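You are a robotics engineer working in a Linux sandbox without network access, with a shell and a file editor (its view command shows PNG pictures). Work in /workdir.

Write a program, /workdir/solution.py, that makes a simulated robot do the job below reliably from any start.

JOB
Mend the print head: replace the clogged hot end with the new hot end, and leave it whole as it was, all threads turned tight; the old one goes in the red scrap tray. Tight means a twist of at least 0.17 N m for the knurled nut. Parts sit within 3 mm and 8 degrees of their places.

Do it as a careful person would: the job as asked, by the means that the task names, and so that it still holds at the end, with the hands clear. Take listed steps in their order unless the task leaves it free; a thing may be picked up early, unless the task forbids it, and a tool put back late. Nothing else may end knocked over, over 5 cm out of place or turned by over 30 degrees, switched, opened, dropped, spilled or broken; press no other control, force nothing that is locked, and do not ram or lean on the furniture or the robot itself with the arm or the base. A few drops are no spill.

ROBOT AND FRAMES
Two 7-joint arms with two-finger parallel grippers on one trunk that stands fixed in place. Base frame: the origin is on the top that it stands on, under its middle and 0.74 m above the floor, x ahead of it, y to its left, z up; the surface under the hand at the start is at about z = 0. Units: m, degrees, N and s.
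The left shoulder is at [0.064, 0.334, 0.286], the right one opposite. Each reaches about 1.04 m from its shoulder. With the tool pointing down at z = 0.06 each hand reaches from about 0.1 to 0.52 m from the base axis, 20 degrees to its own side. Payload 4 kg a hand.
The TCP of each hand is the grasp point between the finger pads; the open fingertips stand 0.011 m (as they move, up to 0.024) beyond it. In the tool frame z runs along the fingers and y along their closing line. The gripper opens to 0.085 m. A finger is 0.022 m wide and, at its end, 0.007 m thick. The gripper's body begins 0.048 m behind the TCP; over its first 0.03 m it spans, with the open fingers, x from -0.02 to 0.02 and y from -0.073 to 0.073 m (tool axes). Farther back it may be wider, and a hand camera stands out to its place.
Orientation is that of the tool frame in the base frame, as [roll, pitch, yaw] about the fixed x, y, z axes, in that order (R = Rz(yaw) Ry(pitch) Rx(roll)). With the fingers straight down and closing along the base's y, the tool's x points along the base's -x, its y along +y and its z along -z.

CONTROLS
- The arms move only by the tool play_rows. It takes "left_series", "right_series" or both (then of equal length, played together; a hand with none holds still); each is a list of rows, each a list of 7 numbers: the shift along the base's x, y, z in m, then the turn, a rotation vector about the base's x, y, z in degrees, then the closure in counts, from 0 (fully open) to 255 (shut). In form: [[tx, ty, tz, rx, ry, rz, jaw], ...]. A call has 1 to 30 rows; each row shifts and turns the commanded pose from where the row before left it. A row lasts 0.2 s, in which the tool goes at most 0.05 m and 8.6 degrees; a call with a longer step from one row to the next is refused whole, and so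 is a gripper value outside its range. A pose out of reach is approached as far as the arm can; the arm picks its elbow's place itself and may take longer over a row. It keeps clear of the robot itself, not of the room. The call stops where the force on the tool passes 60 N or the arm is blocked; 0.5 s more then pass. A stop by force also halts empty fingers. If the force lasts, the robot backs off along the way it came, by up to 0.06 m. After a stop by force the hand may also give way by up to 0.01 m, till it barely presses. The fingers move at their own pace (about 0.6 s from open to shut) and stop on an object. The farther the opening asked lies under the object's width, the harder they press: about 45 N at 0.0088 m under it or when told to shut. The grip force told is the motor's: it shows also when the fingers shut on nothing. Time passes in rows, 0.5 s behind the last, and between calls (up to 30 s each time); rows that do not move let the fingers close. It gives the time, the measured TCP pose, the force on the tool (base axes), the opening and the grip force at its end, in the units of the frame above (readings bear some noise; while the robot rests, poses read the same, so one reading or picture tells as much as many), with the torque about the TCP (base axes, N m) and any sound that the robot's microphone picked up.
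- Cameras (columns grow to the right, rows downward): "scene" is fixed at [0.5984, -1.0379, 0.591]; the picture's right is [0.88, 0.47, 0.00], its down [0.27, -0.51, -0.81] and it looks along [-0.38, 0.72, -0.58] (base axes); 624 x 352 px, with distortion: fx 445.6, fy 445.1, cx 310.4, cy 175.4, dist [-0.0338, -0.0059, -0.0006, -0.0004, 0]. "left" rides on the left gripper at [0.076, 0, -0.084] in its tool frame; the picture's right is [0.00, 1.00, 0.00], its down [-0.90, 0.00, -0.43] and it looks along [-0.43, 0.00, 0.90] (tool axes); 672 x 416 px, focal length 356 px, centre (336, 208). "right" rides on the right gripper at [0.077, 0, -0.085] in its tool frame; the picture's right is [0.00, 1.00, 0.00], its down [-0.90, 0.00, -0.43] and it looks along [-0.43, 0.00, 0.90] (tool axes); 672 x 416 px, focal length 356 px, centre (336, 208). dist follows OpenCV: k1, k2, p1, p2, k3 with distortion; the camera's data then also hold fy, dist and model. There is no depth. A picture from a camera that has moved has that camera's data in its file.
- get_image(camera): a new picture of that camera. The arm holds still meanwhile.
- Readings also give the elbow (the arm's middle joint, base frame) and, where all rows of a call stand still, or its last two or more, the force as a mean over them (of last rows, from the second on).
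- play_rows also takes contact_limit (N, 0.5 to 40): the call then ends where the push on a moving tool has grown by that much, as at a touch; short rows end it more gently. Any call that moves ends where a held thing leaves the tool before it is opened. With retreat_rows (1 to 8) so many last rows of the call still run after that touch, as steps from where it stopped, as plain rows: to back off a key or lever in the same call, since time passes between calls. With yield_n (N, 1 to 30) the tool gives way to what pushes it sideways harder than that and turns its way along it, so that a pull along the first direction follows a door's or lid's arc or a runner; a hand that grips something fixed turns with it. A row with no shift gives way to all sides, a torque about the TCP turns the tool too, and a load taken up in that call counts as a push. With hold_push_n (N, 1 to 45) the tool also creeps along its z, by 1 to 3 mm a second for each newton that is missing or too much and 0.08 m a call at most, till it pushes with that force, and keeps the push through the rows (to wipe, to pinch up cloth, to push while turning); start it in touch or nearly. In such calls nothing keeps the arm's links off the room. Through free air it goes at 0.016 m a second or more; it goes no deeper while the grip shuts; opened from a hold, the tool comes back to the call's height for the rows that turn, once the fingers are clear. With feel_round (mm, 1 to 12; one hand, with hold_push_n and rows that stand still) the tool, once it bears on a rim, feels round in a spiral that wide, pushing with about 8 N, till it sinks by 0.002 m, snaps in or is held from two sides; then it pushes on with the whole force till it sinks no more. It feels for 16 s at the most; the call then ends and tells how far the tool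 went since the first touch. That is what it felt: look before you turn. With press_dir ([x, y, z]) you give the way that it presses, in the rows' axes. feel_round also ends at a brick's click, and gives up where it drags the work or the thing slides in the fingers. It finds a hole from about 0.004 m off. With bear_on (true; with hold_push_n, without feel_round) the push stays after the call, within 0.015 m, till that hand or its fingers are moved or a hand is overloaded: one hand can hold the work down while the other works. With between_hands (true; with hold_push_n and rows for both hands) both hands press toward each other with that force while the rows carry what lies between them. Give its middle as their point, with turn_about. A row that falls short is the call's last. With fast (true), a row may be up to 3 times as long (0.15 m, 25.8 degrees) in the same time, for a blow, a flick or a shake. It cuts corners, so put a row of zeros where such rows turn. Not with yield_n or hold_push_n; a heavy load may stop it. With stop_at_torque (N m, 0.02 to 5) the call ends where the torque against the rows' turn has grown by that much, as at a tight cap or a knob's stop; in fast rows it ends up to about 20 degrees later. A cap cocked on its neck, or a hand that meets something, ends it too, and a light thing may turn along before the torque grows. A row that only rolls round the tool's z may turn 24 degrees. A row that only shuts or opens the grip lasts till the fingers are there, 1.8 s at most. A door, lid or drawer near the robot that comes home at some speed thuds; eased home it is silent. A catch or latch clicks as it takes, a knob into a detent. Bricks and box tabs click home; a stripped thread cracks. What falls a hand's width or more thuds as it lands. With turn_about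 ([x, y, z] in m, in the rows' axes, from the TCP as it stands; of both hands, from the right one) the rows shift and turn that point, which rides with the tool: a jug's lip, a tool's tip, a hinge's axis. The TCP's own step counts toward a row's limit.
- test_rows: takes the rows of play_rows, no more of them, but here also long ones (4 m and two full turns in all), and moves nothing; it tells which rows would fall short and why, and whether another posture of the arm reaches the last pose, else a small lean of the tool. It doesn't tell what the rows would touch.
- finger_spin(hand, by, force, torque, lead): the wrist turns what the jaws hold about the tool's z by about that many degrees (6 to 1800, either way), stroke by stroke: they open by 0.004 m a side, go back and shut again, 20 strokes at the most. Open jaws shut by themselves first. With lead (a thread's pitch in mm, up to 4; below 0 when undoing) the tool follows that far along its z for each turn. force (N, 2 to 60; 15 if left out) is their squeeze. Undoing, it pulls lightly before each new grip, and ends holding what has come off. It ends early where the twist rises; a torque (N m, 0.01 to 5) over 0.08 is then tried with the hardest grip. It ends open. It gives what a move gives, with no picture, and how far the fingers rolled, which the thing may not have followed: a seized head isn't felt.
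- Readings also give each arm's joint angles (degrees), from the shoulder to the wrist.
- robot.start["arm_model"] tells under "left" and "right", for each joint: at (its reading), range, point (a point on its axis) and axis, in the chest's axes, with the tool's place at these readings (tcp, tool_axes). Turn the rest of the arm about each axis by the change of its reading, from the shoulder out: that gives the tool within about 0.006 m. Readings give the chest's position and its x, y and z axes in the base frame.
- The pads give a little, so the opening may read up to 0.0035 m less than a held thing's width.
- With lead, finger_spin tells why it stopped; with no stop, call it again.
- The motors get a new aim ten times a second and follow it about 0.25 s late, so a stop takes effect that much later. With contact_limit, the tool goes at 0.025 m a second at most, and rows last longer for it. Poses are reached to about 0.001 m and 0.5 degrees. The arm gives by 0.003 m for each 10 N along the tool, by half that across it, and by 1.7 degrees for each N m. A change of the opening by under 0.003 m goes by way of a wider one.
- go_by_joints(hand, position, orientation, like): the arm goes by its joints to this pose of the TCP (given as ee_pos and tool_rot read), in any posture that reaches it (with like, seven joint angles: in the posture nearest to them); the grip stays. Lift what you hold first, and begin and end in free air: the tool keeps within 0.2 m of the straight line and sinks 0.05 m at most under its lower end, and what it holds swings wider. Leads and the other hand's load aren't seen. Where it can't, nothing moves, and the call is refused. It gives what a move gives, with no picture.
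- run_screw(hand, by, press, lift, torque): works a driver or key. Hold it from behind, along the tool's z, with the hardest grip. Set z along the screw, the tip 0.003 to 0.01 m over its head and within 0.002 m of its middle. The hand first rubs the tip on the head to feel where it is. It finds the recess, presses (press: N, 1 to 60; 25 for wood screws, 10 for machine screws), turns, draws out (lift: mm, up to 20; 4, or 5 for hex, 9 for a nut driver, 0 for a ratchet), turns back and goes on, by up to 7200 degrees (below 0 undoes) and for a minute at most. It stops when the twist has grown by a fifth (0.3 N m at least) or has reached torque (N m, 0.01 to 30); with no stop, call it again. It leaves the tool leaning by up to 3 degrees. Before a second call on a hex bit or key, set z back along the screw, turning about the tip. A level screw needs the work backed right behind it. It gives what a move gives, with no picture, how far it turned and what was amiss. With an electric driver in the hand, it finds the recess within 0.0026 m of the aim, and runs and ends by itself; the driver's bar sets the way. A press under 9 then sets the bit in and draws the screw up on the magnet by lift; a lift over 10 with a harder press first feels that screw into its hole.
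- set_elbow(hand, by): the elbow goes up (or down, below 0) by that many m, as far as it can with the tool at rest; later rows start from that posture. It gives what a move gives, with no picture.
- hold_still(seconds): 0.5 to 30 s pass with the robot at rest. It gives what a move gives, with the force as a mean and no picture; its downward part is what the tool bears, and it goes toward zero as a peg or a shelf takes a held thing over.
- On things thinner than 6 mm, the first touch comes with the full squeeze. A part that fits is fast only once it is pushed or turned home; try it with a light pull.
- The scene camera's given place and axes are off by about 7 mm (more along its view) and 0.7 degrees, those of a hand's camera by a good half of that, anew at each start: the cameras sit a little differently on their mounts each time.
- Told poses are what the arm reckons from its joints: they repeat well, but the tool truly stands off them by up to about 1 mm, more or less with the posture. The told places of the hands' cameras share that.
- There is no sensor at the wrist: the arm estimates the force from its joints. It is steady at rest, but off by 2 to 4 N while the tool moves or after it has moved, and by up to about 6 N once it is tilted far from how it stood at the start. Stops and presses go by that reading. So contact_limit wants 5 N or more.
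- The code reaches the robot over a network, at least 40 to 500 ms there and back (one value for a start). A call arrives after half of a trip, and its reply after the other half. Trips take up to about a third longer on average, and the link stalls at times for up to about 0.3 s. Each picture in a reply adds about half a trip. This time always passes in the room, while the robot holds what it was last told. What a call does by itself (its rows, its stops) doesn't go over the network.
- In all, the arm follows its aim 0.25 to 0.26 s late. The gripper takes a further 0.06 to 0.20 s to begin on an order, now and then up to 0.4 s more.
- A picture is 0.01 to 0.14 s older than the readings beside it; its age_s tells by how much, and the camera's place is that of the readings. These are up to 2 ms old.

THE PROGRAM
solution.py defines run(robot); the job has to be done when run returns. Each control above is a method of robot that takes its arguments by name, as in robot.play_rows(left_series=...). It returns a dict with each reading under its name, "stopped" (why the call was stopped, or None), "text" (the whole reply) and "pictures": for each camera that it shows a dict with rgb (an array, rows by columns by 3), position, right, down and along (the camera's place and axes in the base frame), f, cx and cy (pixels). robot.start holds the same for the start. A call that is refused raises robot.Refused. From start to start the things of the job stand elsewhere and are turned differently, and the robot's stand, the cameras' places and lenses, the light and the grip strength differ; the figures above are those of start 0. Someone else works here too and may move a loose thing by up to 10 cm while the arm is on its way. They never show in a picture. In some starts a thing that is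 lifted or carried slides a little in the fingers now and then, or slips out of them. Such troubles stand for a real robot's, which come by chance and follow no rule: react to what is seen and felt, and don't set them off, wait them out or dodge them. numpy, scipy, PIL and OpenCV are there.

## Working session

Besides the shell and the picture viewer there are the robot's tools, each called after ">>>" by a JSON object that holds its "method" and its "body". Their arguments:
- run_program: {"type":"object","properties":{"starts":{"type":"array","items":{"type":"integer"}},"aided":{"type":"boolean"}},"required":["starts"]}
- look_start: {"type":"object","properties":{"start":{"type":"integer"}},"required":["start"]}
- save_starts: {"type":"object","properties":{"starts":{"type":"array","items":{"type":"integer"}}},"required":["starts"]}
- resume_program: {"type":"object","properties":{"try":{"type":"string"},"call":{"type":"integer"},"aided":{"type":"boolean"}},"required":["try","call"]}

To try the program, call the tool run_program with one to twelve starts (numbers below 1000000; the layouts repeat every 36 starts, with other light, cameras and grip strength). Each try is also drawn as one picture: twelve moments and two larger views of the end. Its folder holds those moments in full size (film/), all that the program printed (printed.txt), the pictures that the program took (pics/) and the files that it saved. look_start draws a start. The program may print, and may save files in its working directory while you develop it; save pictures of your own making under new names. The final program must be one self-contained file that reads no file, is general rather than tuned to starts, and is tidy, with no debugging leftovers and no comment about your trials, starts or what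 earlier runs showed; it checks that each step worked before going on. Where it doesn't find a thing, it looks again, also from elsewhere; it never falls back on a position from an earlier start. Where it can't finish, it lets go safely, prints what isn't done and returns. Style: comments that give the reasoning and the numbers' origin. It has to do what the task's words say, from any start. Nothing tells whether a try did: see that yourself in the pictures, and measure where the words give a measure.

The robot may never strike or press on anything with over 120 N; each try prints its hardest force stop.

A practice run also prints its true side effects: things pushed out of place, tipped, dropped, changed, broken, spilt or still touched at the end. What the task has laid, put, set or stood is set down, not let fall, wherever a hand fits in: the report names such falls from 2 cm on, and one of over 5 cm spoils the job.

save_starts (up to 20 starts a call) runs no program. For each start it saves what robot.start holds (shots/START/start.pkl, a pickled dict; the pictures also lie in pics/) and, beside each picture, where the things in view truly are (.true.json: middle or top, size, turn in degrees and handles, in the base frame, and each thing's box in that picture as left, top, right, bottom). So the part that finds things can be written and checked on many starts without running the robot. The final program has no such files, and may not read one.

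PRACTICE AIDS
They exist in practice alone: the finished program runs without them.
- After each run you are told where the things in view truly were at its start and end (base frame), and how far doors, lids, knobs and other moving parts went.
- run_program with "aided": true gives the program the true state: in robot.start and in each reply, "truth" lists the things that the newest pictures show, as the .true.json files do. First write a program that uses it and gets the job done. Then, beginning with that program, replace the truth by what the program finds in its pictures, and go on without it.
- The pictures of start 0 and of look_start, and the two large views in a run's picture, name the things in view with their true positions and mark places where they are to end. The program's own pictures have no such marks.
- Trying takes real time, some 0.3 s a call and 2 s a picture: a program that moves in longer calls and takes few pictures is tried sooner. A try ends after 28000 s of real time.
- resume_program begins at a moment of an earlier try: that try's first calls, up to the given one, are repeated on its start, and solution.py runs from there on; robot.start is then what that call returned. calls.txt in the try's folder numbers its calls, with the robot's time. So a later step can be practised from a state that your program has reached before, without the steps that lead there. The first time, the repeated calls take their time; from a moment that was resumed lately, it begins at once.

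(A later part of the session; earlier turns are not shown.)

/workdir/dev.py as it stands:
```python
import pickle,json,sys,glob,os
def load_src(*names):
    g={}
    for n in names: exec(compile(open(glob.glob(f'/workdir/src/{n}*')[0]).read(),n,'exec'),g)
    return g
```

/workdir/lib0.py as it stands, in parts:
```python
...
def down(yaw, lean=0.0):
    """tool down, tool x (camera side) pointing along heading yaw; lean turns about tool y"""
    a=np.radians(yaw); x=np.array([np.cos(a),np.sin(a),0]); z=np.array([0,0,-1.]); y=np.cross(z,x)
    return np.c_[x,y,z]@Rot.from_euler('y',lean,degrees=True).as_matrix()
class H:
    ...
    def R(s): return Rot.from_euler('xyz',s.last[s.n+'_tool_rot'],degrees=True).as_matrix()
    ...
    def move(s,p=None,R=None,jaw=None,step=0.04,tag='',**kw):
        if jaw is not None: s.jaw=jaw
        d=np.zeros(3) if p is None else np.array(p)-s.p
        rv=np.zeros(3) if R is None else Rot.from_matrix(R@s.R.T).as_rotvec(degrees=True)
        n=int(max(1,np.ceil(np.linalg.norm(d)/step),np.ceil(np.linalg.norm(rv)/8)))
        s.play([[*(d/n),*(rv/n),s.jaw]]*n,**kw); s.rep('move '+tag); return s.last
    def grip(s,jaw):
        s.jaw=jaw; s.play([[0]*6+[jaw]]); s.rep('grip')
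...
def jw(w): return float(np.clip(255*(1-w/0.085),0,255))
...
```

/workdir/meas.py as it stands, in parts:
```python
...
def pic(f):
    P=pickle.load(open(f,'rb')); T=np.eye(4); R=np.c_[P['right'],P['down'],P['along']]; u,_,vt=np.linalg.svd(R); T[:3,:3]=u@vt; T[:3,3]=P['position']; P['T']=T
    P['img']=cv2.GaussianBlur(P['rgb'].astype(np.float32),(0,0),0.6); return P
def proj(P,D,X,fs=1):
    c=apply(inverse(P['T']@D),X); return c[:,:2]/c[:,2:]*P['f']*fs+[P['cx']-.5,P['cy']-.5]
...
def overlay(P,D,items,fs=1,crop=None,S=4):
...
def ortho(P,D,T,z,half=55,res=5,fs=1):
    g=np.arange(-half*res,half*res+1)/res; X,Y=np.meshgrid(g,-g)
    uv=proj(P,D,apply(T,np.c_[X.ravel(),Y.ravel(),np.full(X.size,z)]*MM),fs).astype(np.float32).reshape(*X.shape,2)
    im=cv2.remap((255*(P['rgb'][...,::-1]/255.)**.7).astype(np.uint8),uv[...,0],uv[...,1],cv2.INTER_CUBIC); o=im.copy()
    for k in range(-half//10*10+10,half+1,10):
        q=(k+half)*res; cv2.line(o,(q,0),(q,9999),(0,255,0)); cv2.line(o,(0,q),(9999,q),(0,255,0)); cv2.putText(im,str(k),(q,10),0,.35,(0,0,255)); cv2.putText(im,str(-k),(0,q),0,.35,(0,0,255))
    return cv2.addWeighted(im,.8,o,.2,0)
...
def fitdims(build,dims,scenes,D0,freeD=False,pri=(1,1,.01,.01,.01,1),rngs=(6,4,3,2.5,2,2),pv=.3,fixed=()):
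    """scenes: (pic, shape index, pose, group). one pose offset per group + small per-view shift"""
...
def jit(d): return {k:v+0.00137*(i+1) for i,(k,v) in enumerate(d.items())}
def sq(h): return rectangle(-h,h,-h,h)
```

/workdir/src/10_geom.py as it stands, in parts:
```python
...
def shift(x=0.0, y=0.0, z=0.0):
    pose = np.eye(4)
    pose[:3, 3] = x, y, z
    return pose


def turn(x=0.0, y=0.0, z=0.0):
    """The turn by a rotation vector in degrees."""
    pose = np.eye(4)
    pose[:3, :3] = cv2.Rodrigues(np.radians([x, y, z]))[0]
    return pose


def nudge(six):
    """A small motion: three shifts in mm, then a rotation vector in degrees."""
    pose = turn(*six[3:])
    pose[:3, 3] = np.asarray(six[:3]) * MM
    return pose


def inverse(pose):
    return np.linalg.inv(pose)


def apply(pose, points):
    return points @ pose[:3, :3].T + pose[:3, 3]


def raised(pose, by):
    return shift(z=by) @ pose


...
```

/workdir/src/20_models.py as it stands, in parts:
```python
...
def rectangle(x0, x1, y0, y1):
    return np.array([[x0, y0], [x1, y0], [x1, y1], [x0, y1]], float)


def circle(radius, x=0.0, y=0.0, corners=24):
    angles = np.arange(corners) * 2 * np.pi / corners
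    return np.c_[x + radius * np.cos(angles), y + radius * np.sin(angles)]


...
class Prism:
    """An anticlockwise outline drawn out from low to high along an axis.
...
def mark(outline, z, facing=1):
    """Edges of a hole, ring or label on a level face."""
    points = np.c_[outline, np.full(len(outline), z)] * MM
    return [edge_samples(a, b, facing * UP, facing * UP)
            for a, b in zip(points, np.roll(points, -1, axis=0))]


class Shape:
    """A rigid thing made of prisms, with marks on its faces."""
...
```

View /workdir/v/m1.png

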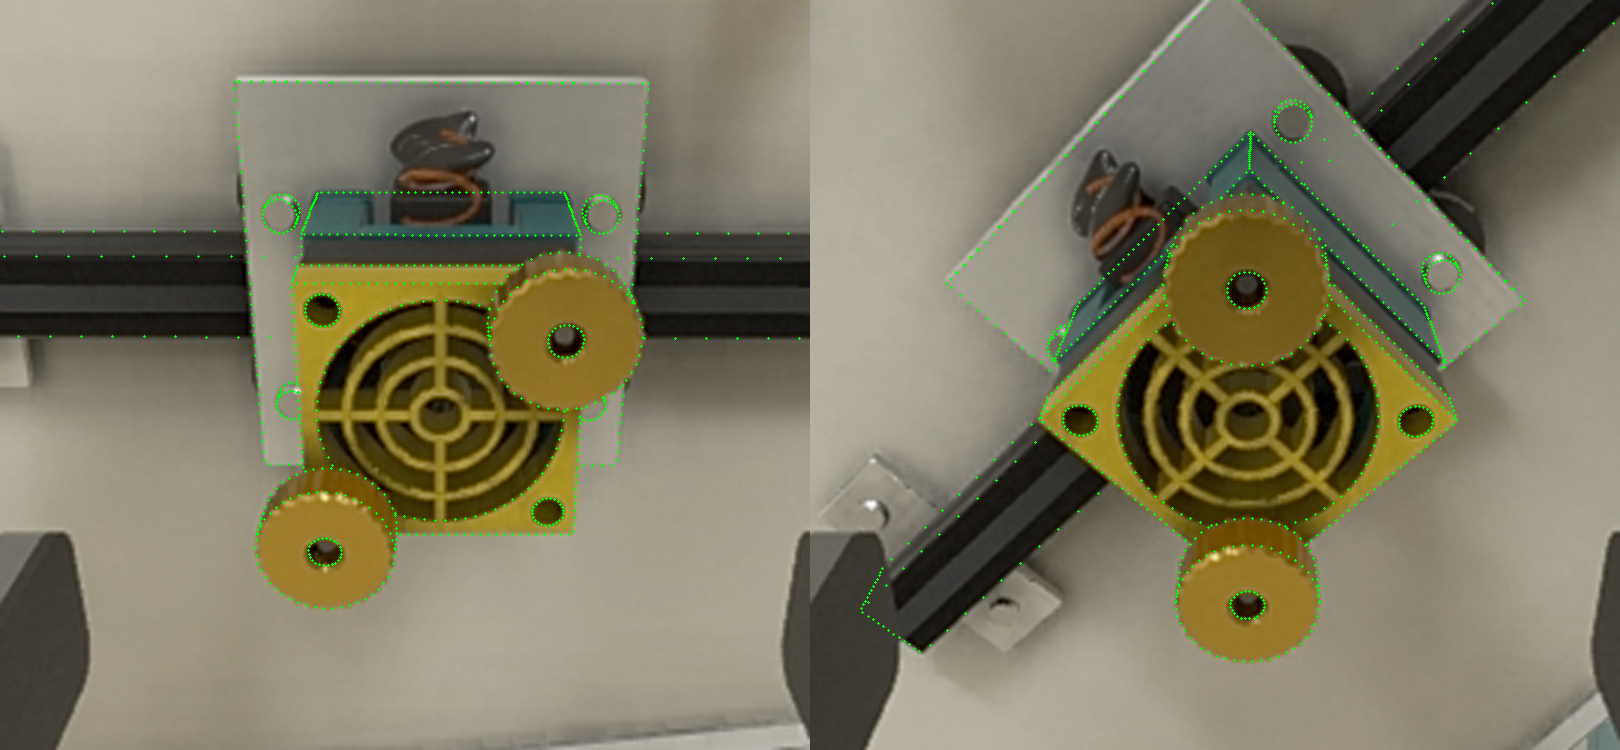

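```bash
cd /workdir; cat >> meas.py <<'E'
def mount(i,h):
    s=pickle.load(open(f'shots/{i}/start.pkl','rb')); P=s['pictures'][h]; T=np.eye(4); T[:3,:3]=Rotation.from_euler('xyz',s[h+'_tool_rot'],degrees=True).as_matrix(); T[:3,3]=s[h+'_ee_pos']
    C=np.eye(4); u,_,vt=np.linalg.svd(np.c_[P['right'],P['down'],P['along']]); C[:3,:3]=u@vt; C[:3,3]=P['position']; return inverse(T)@C
E
cat > m3.py <<'E'
from meas import *
D,H,fs=pickle.load(open('cal1.pkl','rb')); H=H@turn(z=-.25); M=mount(0,'left'); print((M@D).round(4))
ims=[]
P=pic('runs/004_start0/f0.pkl'); T=P['T']@inverse(M)
ims.append(ortho(P,D,T@turn(x=-90),42.55,half=40,res=6))   # inner face: picture x = tool x, picture up = -tool z
ims.append(ortho(P,D,T@shift(y=.05)@turn(y=90)@turn(z=90)@turn(z=180),11,half=40,res=6))
P=pic('runs/005_start0/old_135.pkl'); ims.append(ortho(P,D,H,52,half=40,res=6)); ims.append(ortho(P,D,H,44,half=40,res=6))
P=pic('runs/005_start0/old_405.pkl'); ims.append(ortho(P,D,H,40,half=40,res=6)); 
P=pic('runs/005_start0/clamp_135.pkl'); ims.append(ortho(P,D,H,58,half=40,res=6))
P=pic('runs/005_start0/fan_405.pkl'); ims.append(ortho(P,D,H,73,half=40,res=6))
P=pic('runs/007_start0/new_405.pkl'); ims.append(ortho(P,D,shift(.2115,-.4045)@turn(z=-124),15,half=40,res=6))
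cv2.imwrite('v/m1.png',np.vstack([np.hstack(ims[:4]),np.hstack(ims[4:])]))
E
python m3.py
```

```text
[[-1.700e-03 -9.031e-01 -4.294e-01  7.700e-02]
 [ 1.000e+00 -2.000e-03  1.000e-04  1.800e-03]
 [-9.000e-04 -4.294e-01  9.031e-01 -9.480e-02]
 [ 0.000e+00  0.000e+00  0.000e+00  1.000e+00]]
```

View /workdir/v/m1.png

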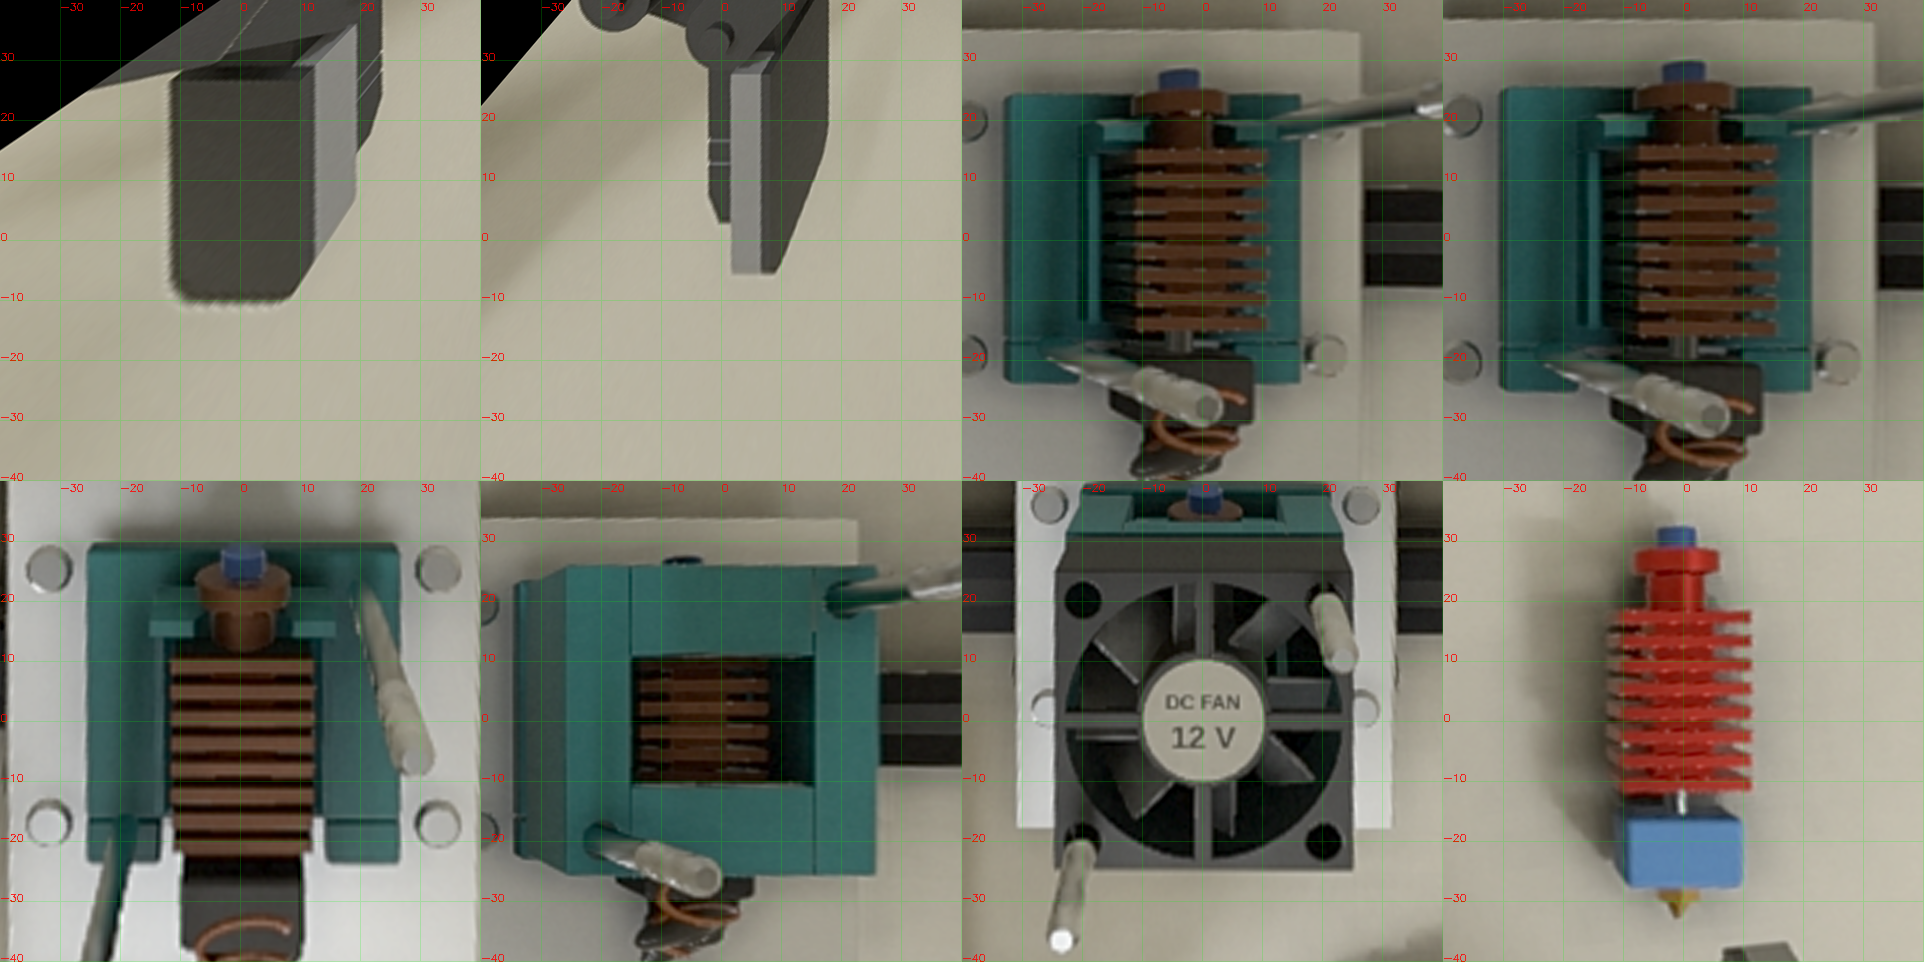

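```bash
cd /workdir; cat > m4.py <<'E'
from meas import *
D,H,fs=pickle.load(open('cal1.pkl','rb')); H=nudge([.1,-.1,0,0,0,0])@H@turn(z=-.25); M=mount(0,'left')
ims=[]
def show(Ps,S,T,c,n=3):
    for i in list(range(len(Ps)))[:n]:
        uv=proj(Ps[i],D,apply(T[i],np.array([c])*MM))[0].astype(int); x,y=np.clip(uv[0],95,577),np.clip(uv[1],95,321); ims.append(cv2.resize(overlay(Ps[i],D,[(S[i],T[i])],1,(x-95,y-95,x+95,y+95),3),(480,480),interpolation=cv2.INTER_AREA))
W=[85.1,65.3,52.5,35.2,24.3,11.2]
def tip(w): return np.sqrt(57.15**2-(w/2-5.2)**2)-32.5
print([tip(w).round(1) for w in W])
def build(d):
    out=[]
    for k,w in enumerate(W):
        t=tip(w)+getattr(d,'t%d'%k); r=d.r
        o=np.array([[-d.hx,t-d.L],[d.hx,t-d.L],[d.hx,t-r],[d.hx-.3*r,t-.3*r],[d.hx-r,t],[r-d.hx,t],[.3*r-d.hx,t-.3*r],[-d.hx,t-r]])
        out.append(Shape([Prism('',o,w/2+d.y0,w/2+d.y1,'y'),Prism('',o,-w/2-d.y1,-w/2-d.y0,'y')]))
    return out
Ps=[pic(f'runs/004_start0/f{j}.pkl') for j in (0,60,100,150,183,220)]
S,T,_=fitdims(build,jit(dict(hx=11,L=37.5,r=4,y0=0,y1=6.3,**{'t%d'%k:0 for k in range(6)})),[(P,k,P['T']@inverse(M),0) for k,P in enumerate(Ps)],D,pri=(.5,.5,.01,.2,.2,.2),pv=.01,rngs=(4,3,2,2))
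show(Ps[3:],S[3:],T[3:],[0,0,5],1)
def he(d,z):
    return [Prism('',rectangle(-d.fx,d.fx,y-d.ft/2,y+d.ft/2),z,z+d.fh) for y in (np.arange(8)-3.5)*d.pitch]+[Prism('',circle(5,0,z+8),-15,15,'y',False),Prism('',circle(d.nr,0,z+8),15,d.c0,'y'),Prism('',circle(d.cr,0,z+8),d.c0,d.c1,'y'),Prism('',circle(d.pr,0,z+8,12),d.c1,d.p1,'y'),Prism('',rectangle(-d.bx,d.bx,-d.b1,-d.b0),z+8-d.bh,z+8+d.bh)]
hd=dict(fx=11,ft=2,fh=16,pitch=4.05,nr=5,c0=22,cr=7.5,c1=26,pr=3.3,p1=30,bx=10,b0=20,b1=32,bh=7)
Ps=[pic(f'runs/005_start0/old_{j}.pkl') for j in (135,405,225,315)]
def build(d): return [Shape(he(d,36)+[Prism('',sq(26.01),d.pz,d.bz)]+[Prism('',circle(d.sr,s,s,12),36,d.st-1) for s in(-20,20)],[mark(circle(d.tr,s,s,12),d.st) for s in(-20,20)])]
S,T,_=fitdims(build,jit(dict(hd,pz=30,bz=36,sr=2.5,st=92,tr=1.7)),[(P,0,H,0) for P in Ps],D,rngs=(4,3,2,2),fixed=('fh',))
show(Ps,S*4,T,[0,0,58],2)
Ps=[pic(f'runs/007_start0/{j}.pkl') for j in ('new_405','new_225','new_360','new0','new_270')]+[pic('runs/003_start0/a5.pkl'),pic('runs/005_start0/held0.pkl')]
S,T,_=fitdims(lambda d:[Shape(he(d,0))],jit(hd),[(P,0,shift(.2115,-.4045)@turn(z=-124)@shift(y=.0035),0) for P in Ps],D,rngs=(4,3,3,2,2),pv=.6,fixed=('fh',))
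show(Ps,S*4,T,[0,0,8],2)
Ps=[pic(f'runs/005_start0/clamp_{j}.pkl') for j in (225,135,405,315)]+[pic('runs/005_start0/lay5.pkl')]
def build(d): return [Shape([Prism('',np.array([[-d.w,0],[-d.tx,0],[-d.tx,d.th],[d.tx,d.th],[d.tx,0],[d.w,0],[d.w,d.h],[-d.w,d.h]]),-d.w,d.w,'y')],[mark(rectangle(-d.wx,d.wx,-d.wy0,d.wy1),d.h)]+[mark(circle(d.hole,s,s,12),d.h) for s in(-20,20)])]
S,T,_=fitdims(build,jit(dict(w=26,tx=15,th=17,h=22,wx=15,wy0=11,wy1=11,hole=2.9)),[(P,0,raised(H,.036),0) for P in Ps[:4]]+[(Ps[4],0,shift(.2895,-.1705)@turn(z=-45),1)],D,rngs=(5,4,3,2,2))
show(Ps[4:],S*4,T[4:],[0,0,8],1)
Ps=[pic(f'runs/005_start0/fan_{j}.pkl') for j in (225,135,405,315)]+[pic('runs/005_start0/lay4.pkl')]
def build(d): return [Shape([Prism('',sq(d.w),0,d.h)],[mark(circle(d.lab),d.h),mark(circle(d.ring),d.h)]+[mark(circle(d.hole,s,t,12),d.h) for s in(-20,20) for t in(-20,20)])]
S,T,_=fitdims(build,jit(dict(w=25,h=15,lab=10,ring=23,hole=2.9)),[(P,0,raised(H,.058),0) for P in Ps[:4]]+[(Ps[4],0,shift(.1305,-.1505)@turn(z=-45),1)],D,rngs=(5,4,3,2,2))
show(Ps[4:],S*4,T[4:],[0,0,8],1)
ims.append(cv2.resize(pic('runs/006_start0/s0.pkl')['rgb'][20:70,350:400,::-1],(480,480),interpolation=cv2.INTER_CUBIC))
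cv2.imwrite('v/m1.png',np.vstack([np.hstack(ims[:4]),np.hstack(ims[4:])]))
E
python m4.py | grep -v views
```

```text
[np.float64(10.8), np.float64(17.6), np.float64(20.6), np.float64(23.3), np.float64(24.2), np.float64(24.6)]
{'hx': 10.91, 'L': 37.34, 'r': 4.17, 'y0': 0.06, 'y1': 6.7, 't0': 0.06, 't1': 0.02, 't2': 0.15, 't3': -0.21, 't4': -0.22, 't5': -0.25}
cam [ 0. -0. -0.  0. -0. -0. -0.  0.] groups [-1.13, -0.01, 0.0, -0.07, -0.27, 0.02]
res [0.13, 0.06, 0.3, 0.14, 0.08, 0.19]
{'fx': 10.91, 'ft': 2.25, 'fh': 16.0, 'pitch': 3.93, 'nr': 5.19, 'c0': 21.52, 'cr': 7.34, 'c1': 25.02, 'pr': 3.48, 'p1': 28.71, 'bx': 9.37, 'b0': 19.84, 'b1': 31.47, 'bh': 7.48, 'pz': 29.45, 'bz': 36.58, 'sr': 2.21, 'st': 91.55, 'tr': 1.5}
cam [ 0.  0.  0. -0. -0. -0.  0. -0.] groups [-0.0, 0.14, 0.0, -0.0, -0.0, -0.02]
res [0.4, 0.32, 0.37, 0.35]
{'fx': 10.74, 'ft': 2.11, 'fh': 16.0, 'pitch': 3.98, 'nr': 5.06, 'c0': 21.89, 'cr': 6.98, 'c1': 25.45, 'pr': 3.21, 'p1': 29.42, 'bx': 9.38, 'b0': 19.91, 'b1': 31.27, 'bh': 7.01}
cam [-0.  0.  0. -0. -0. -0.  0.  0.] groups [0.4, 0.18, -0.0, 0.0, 0.0, 0.24]
res [0.2, 0.22, 0.33, 0.21, 0.39, 0.33, 0.32]
{'w': 25.75, 'tx': 15.52, 'th': 16.85, 'h': 22.69, 'wx': 15.36, 'wy0': 10.89, 'wy1': 10.93, 'hole': 3.24}
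cam [-0.  0. -0. -0. -0. -0. -0. -0.] groups [-0.21, 0.23, -0.0, 0.0, -0.0, -0.05, 0.55, 0.52, -0.0, 0.0, 0.0, -0.31]
res [0.24, 0.34, 0.28, 0.32, 0.25]
{'w': 24.8, 'h': 17.46, 'lab': 10.15, 'ring': 23.13, 'hole': 3.05}
cam [-0.  0. -0. -0. -0. -0. -0. -0.] groups [-0.06, 0.33, -0.0, 0.0, -0.0, -0.06, 0.1, 0.74, -0.0, 0.0, -0.0, -0.48]
res [0.12, 0.16, 0.21, 0.19, 0.19]
```

View /workdir/v/m1.png

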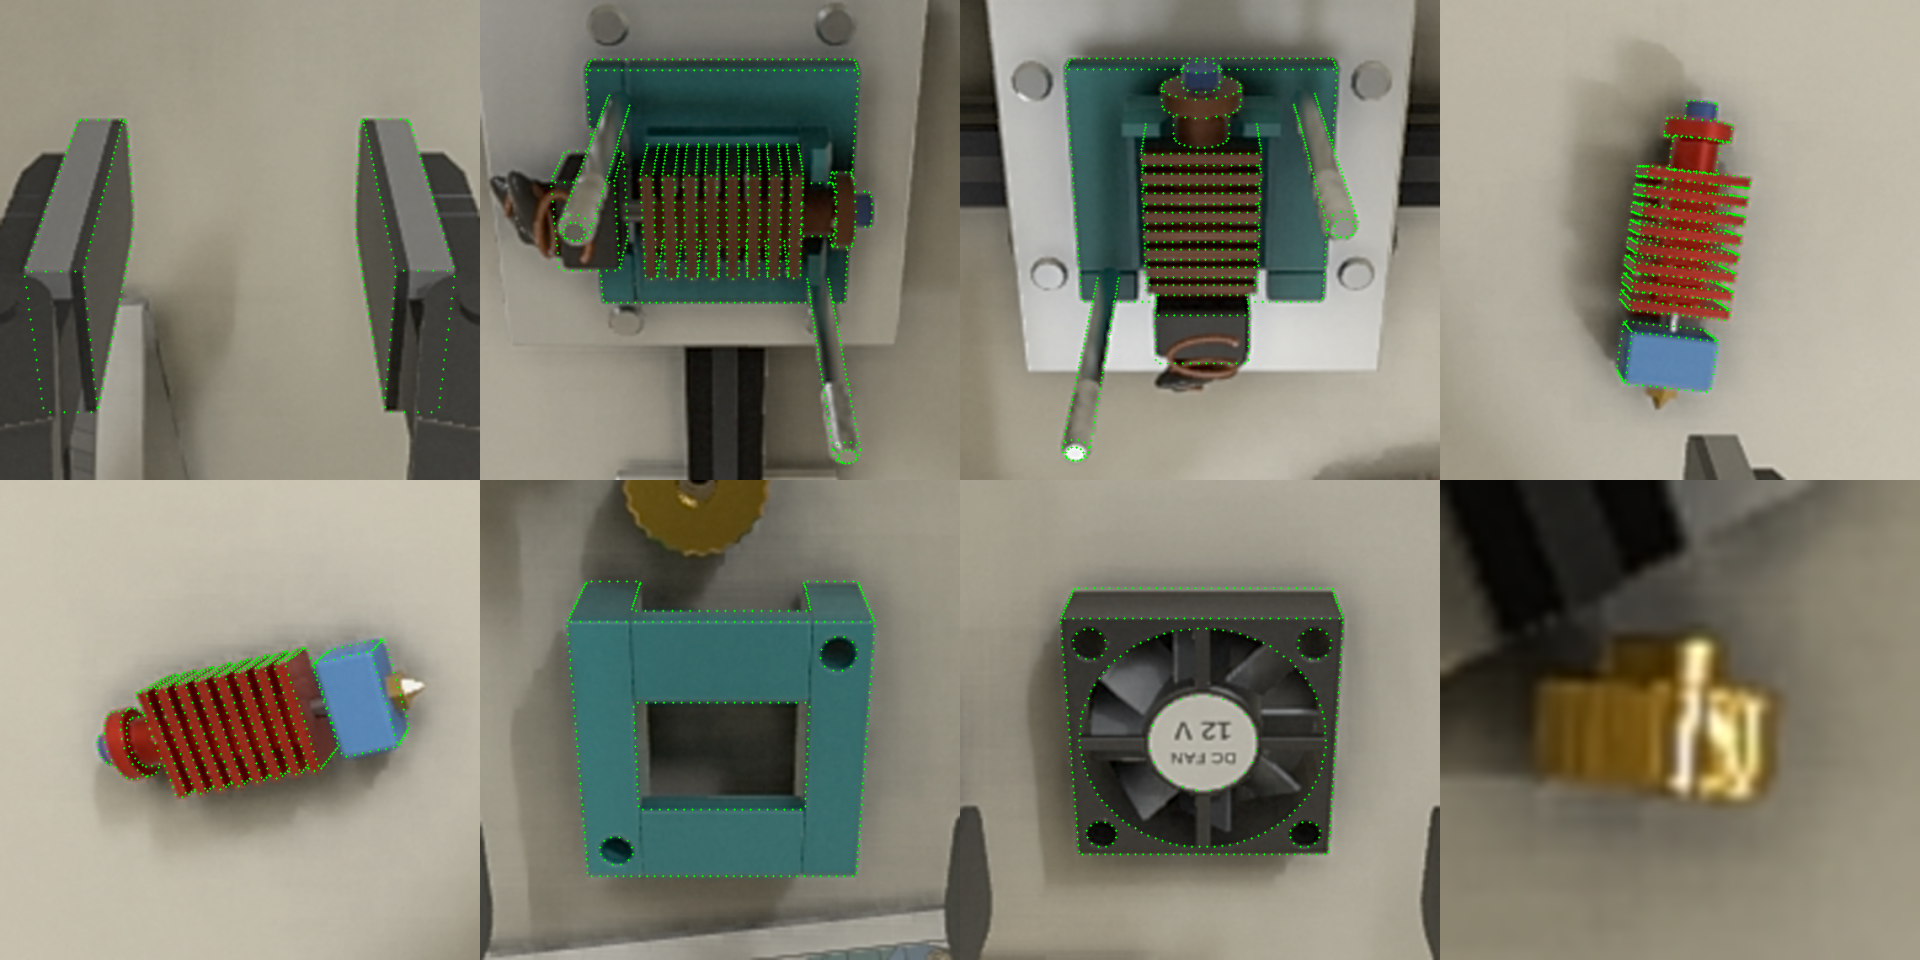

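```bash
cd /workdir; cat > e6.py <<'E'
def run(robot):
    L=H(robot,'left'); Rr=H(robot,'right'); L.rep=Rr.rep=lambda *a:0
    c=np.array([0.2616,-0.2786,0.0]); out=[]
    def snap(h=L,tag=''):
        r0=h.last
        P=h.pic(); h.last=robot.hold_still(seconds=0.5); P['tcp']=h.p; P['R']=h.R; P['q']=h.last[h.n+'_joint angles']; P['w']=h.last[h.n+'_grip_width']; P['hand']=h.n; P['tag']=tag; out.append(P)
        print(tag,h.p,((h.p-r0[h.n+'_ee_pos'])*1000).round(1),(h.R.T@(P['position']-h.p)*1000).round(1),P['q'][2],P['q'][6])
    snap(); snap(Rr)
    Rr.move([0.36,-0.52,0.33],down(-90+360)); snap(Rr); Rr.move([0.36,-0.52,0.33],down(-20)); snap(Rr)
    Rr.move([0.12,-0.69,0.33],down(-80)); snap(Rr)
    L.move(L.p*[1,1,0]+[-0.03,0.02,0.33]); L.move([0.245,-0.225,0.33],down(160)); snap()
    L.move([0.245,-0.225,0.33],down(288)); snap();L.move([0.245,-0.225,0.33],down(418)); snap()
    for y in (405,360,315,270,225,180,135,180,225):
        L.move(c+[0,0,0.135],down(y)); snap(tag=y)
    L.grip(jw(0.036)); snap()
    pickle.dump((robot.start,out),open('all.pkl','wb'))
E
cat lib0.py e6.py > solution.py
```

```text
(no output)
```

>>> {"method": "run_program", "body": {"starts": [0,3], "aided": true}}

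```text
start 0: the program ran to its end; ended at 67 s after 53 calls; force stops 0; side effects: none; picture: runs/008_start0/film.png
truly, at the start (base frame, m): hot end middle [0.211, -0.404, 0.008], turned -124.0 degrees; hot end clamp middle [0.262, -0.279, 0.047], turned -45.0 degrees; head fan middle [0.262, -0.279, 0.065], turned -45.0 degrees; fan guard middle [0.262, -0.279, 0.077], turned -45.0 degrees; knurled nut middle [0.29, -0.279, 0.089], turned -45.0 degrees; knurled nut middle [0.233, -0.279, 0.089], turned -45.0 degrees; clogged hot end middle [0.256, -0.284, 0.044], turned -45.0 degrees; red scrap tray top [0.495, -0.512, 0.004], turned -45.0 degrees; print head leaflet middle [0.479, -0.128, 0.133], turned -38.0 degrees; scrap tray middle [0.495, -0.512, 0.011], turned -45.0 degrees
truly, at the end (base frame, m): hot end middle [0.211, -0.404, 0.008], turned -124.0 degrees; hot end clamp middle [0.262, -0.279, 0.047], turned -45.0 degrees; head fan middle [0.262, -0.279, 0.065], turned -45.0 degrees; fan guard middle [0.262, -0.279, 0.077], turned -45.0 degrees; knurled nut middle [0.29, -0.279, 0.089], turned -45.0 degrees; knurled nut middle [0.233, -0.279, 0.089], turned -45.0 degrees; clogged hot end middle [0.256, -0.284, 0.044], turned -45.0 degrees; red scrap tray top [0.495, -0.512, 0.004], turned -45.0 degrees; print head leaflet middle [0.479, -0.128, 0.133], turned -38.0 degrees; scrap tray middle [0.495, -0.512, 0.011], turned -45.0 degrees
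 [ 0.5355 -0.0926  0.2948] [ 0.  -0.1  0. ] [ 75.4   0.  -82.8] -0.1 138.6
 [ 0.3744 -0.5034  0.384 ] [-0.1  0.   0.1] [ 77.3  -0.9 -85.5] 34.6 -146.5
 [ 0.3604 -0.5202  0.3293] [ 0.1 -0.2  0.2] [ 78.1   0.6 -85.8] 28.1 -53.7
 [ 0.3599 -0.5202  0.3307] [ 0.   0.  -0.1] [ 76.5   0.7 -85.9] 22.1 15.3
 [ 0.1197 -0.69    0.3297] [ 0.1  0.  -0.1] [ 77.6   0.8 -86.1] 46.9 9.6
 [ 0.2447 -0.2261  0.3298] [-0.1  0.   0.3] [ 75.7   0.4 -82.5] -5.7 126.5
 [ 0.245  -0.2243  0.3292] [0.1 0.1 0.2] [ 76.8  -0.9 -83.3] 18.3 6.7
 [ 0.2446 -0.2245  0.3299] [0.2 0.1 0.3] [ 76.9   0.4 -82.7] 44.1 -114.9
405 [ 0.2613 -0.2776  0.1351] [-0.2  0.4 -0.3] [ 77.2   0.7 -82.5] 38.5 -100.5
360 [ 0.2623 -0.2791  0.1348] [0.2 0.  0.2] [ 77.6   0.  -83.2] 28.5 -59.0
315 [ 0.2614 -0.2787  0.1351] [ 0.  -0.1  0. ] [ 77.4  -0.9 -83.1] 20.7 -17.8
270 [ 0.2616 -0.2787  0.1349] [0.3 0.1 0. ] [ 76.2  -1.1 -83.5] 10.2 23.2
225 [ 0.2615 -0.2788  0.135 ] [-0.2  0.2 -0.2] [ 75.5  -0.6 -83.1] 1.9 64.1
180 [ 0.2616 -0.2785  0.1353] [-0.3 -0.1  0. ] [ 75.    0.2 -83. ] -8.7 104.6
135 [ 0.262  -0.2785  0.135 ] [ 0.  -0.2  0.3] [ 75.6   1.  -82.5] -18.9 145.4
180 [ 0.261  -0.2789  0.1345] [-0.1 -0.1 -0.6] [ 75.2  -0.2 -83.4] -8.4 104.5
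225 [ 0.2616 -0.2789  0.1352] [-0.1  0.1 -0.2] [ 75.7  -1.  -82.9] 0.2 63.9
 [ 0.2617 -0.2789  0.1352] [0.1 0.  0.1] [ 75.7  -0.9 -83. ] 0.2 63.9

start 3: the program ran to its end; ended at 62 s after 53 calls; force stops 0; side effects: none; picture: runs/008_start3/film.png
truly, at the start (base frame, m): hot end middle [0.163, -0.293, 0.008], turned -6.0 degrees; hot end clamp middle [0.262, -0.279, 0.047], turned -45.0 degrees; head fan middle [0.262, -0.279, 0.065], turned -45.0 degrees; fan guard middle [0.262, -0.279, 0.077], turned -45.0 degrees; knurled nut middle [0.29, -0.279, 0.089], turned -45.0 degrees; knurled nut middle [0.233, -0.279, 0.089], turned -45.0 degrees; clogged hot end middle [0.256, -0.284, 0.044], turned -45.0 degrees; red scrap tray top [0.495, -0.512, 0.004], turned -45.0 degrees; print head leaflet middle [0.442, -0.144, 0.133], turned -61.0 degrees; scrap tray middle [0.495, -0.512, 0.011], turned -45.0 degrees
truly, at the end (base frame, m): hot end middle [0.163, -0.293, 0.008], turned -6.0 degrees; hot end clamp middle [0.262, -0.279, 0.047], turned -45.0 degrees; head fan middle [0.262, -0.279, 0.065], turned -45.0 degrees; fan guard middle [0.262, -0.279, 0.077], turned -45.0 degrees; knurled nut middle [0.29, -0.279, 0.089], turned -45.0 degrees; knurled nut middle [0.233, -0.279, 0.089], turned -45.0 degrees; clogged hot end middle [0.256, -0.284, 0.044], turned -45.0 degrees; red scrap tray top [0.495, -0.512, 0.004], turned -45.0 degrees; print head leaflet middle [0.442, -0.144, 0.133], turned -61.0 degrees; scrap tray middle [0.495, -0.512, 0.011], turned -45.0 degrees
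 [ 0.4561 -0.0612  0.3648] [-0.1 -0.1  0. ] [ 78.1  -0.6 -84. ] -2.5 134.7
 [ 0.4661 -0.4845  0.3464] [0. 0. 0.] [ 76.9   1.6 -86.2] 51.2 -143.1
 [ 0.3605 -0.52    0.3299] [0.4 0.1 0. ] [ 75.6   0.3 -85.8] 38.1 -51.8
 [ 0.3594 -0.5197  0.3294] [0.1 0.1 0. ] [ 76.4  -1.2 -86.1] 30.9 16.2
 [ 0.1203 -0.691   0.3307] [0.2 0.1 0. ] [ 75.3   0.2 -85.7] 54.9 11.5
 [ 0.2454 -0.2247  0.3289] [ 0.1  0.1 -0.2] [ 77.5  -1.  -84.3] -8.7 125.6
 [ 0.2456 -0.2252  0.3312] [-0.1 -0.4  0.7] [ 77.1   0.8 -84.1] 15.1 5.7
 [ 0.2455 -0.2252  0.3293] [0.8 0.  0.1] [ 76.1  -0.8 -83.9] 40.9 -116.1
405 [ 0.2618 -0.2785  0.1351] [0.6 0.  0.7] [ 75.4  -0.2 -83.4] 35.9 -101.6
360 [ 0.2616 -0.2787  0.135 ] [-0.1  0.   0. ] [ 76.    0.6 -83.6] 25.9 -60.3
315 [ 0.2613 -0.2785  0.1354] [-0.4  0.   0. ] [ 76.7   1.4 -83.8] 15.7 -19.5
270 [ 0.262  -0.2788  0.1342] [-0.1  0.  -0.2] [ 77.7   0.9 -84.2] 7.1 21.5
225 [ 0.2615 -0.2788  0.1356] [-0.3 -0.2 -0.1] [ 77.8   0.3 -83.5] -3.4 61.7
180 [ 0.2617 -0.2782  0.1345] [0.1 0.  0.1] [ 77.6  -0.7 -83.9] -12.4 103.2
135 [ 0.2615 -0.279   0.135 ] [ 0.1 -0.3  0.1] [ 76.9  -0.9 -83.6] -22.4 143.6
180 [ 0.2615 -0.2783  0.1348] [0.3 0.2 0.3] [ 77.8  -0.7 -84. ] -12.0 103.4
225 [ 0.2613 -0.2787  0.135 ] [0.3 0.2 0.3] [ 78.4   0.2 -83.8] -3.1 62.1
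 [ 0.2613 -0.2787  0.1349] [0. 0. 0.] [ 78.1   0.2 -84. ] -3.1 62.1
```

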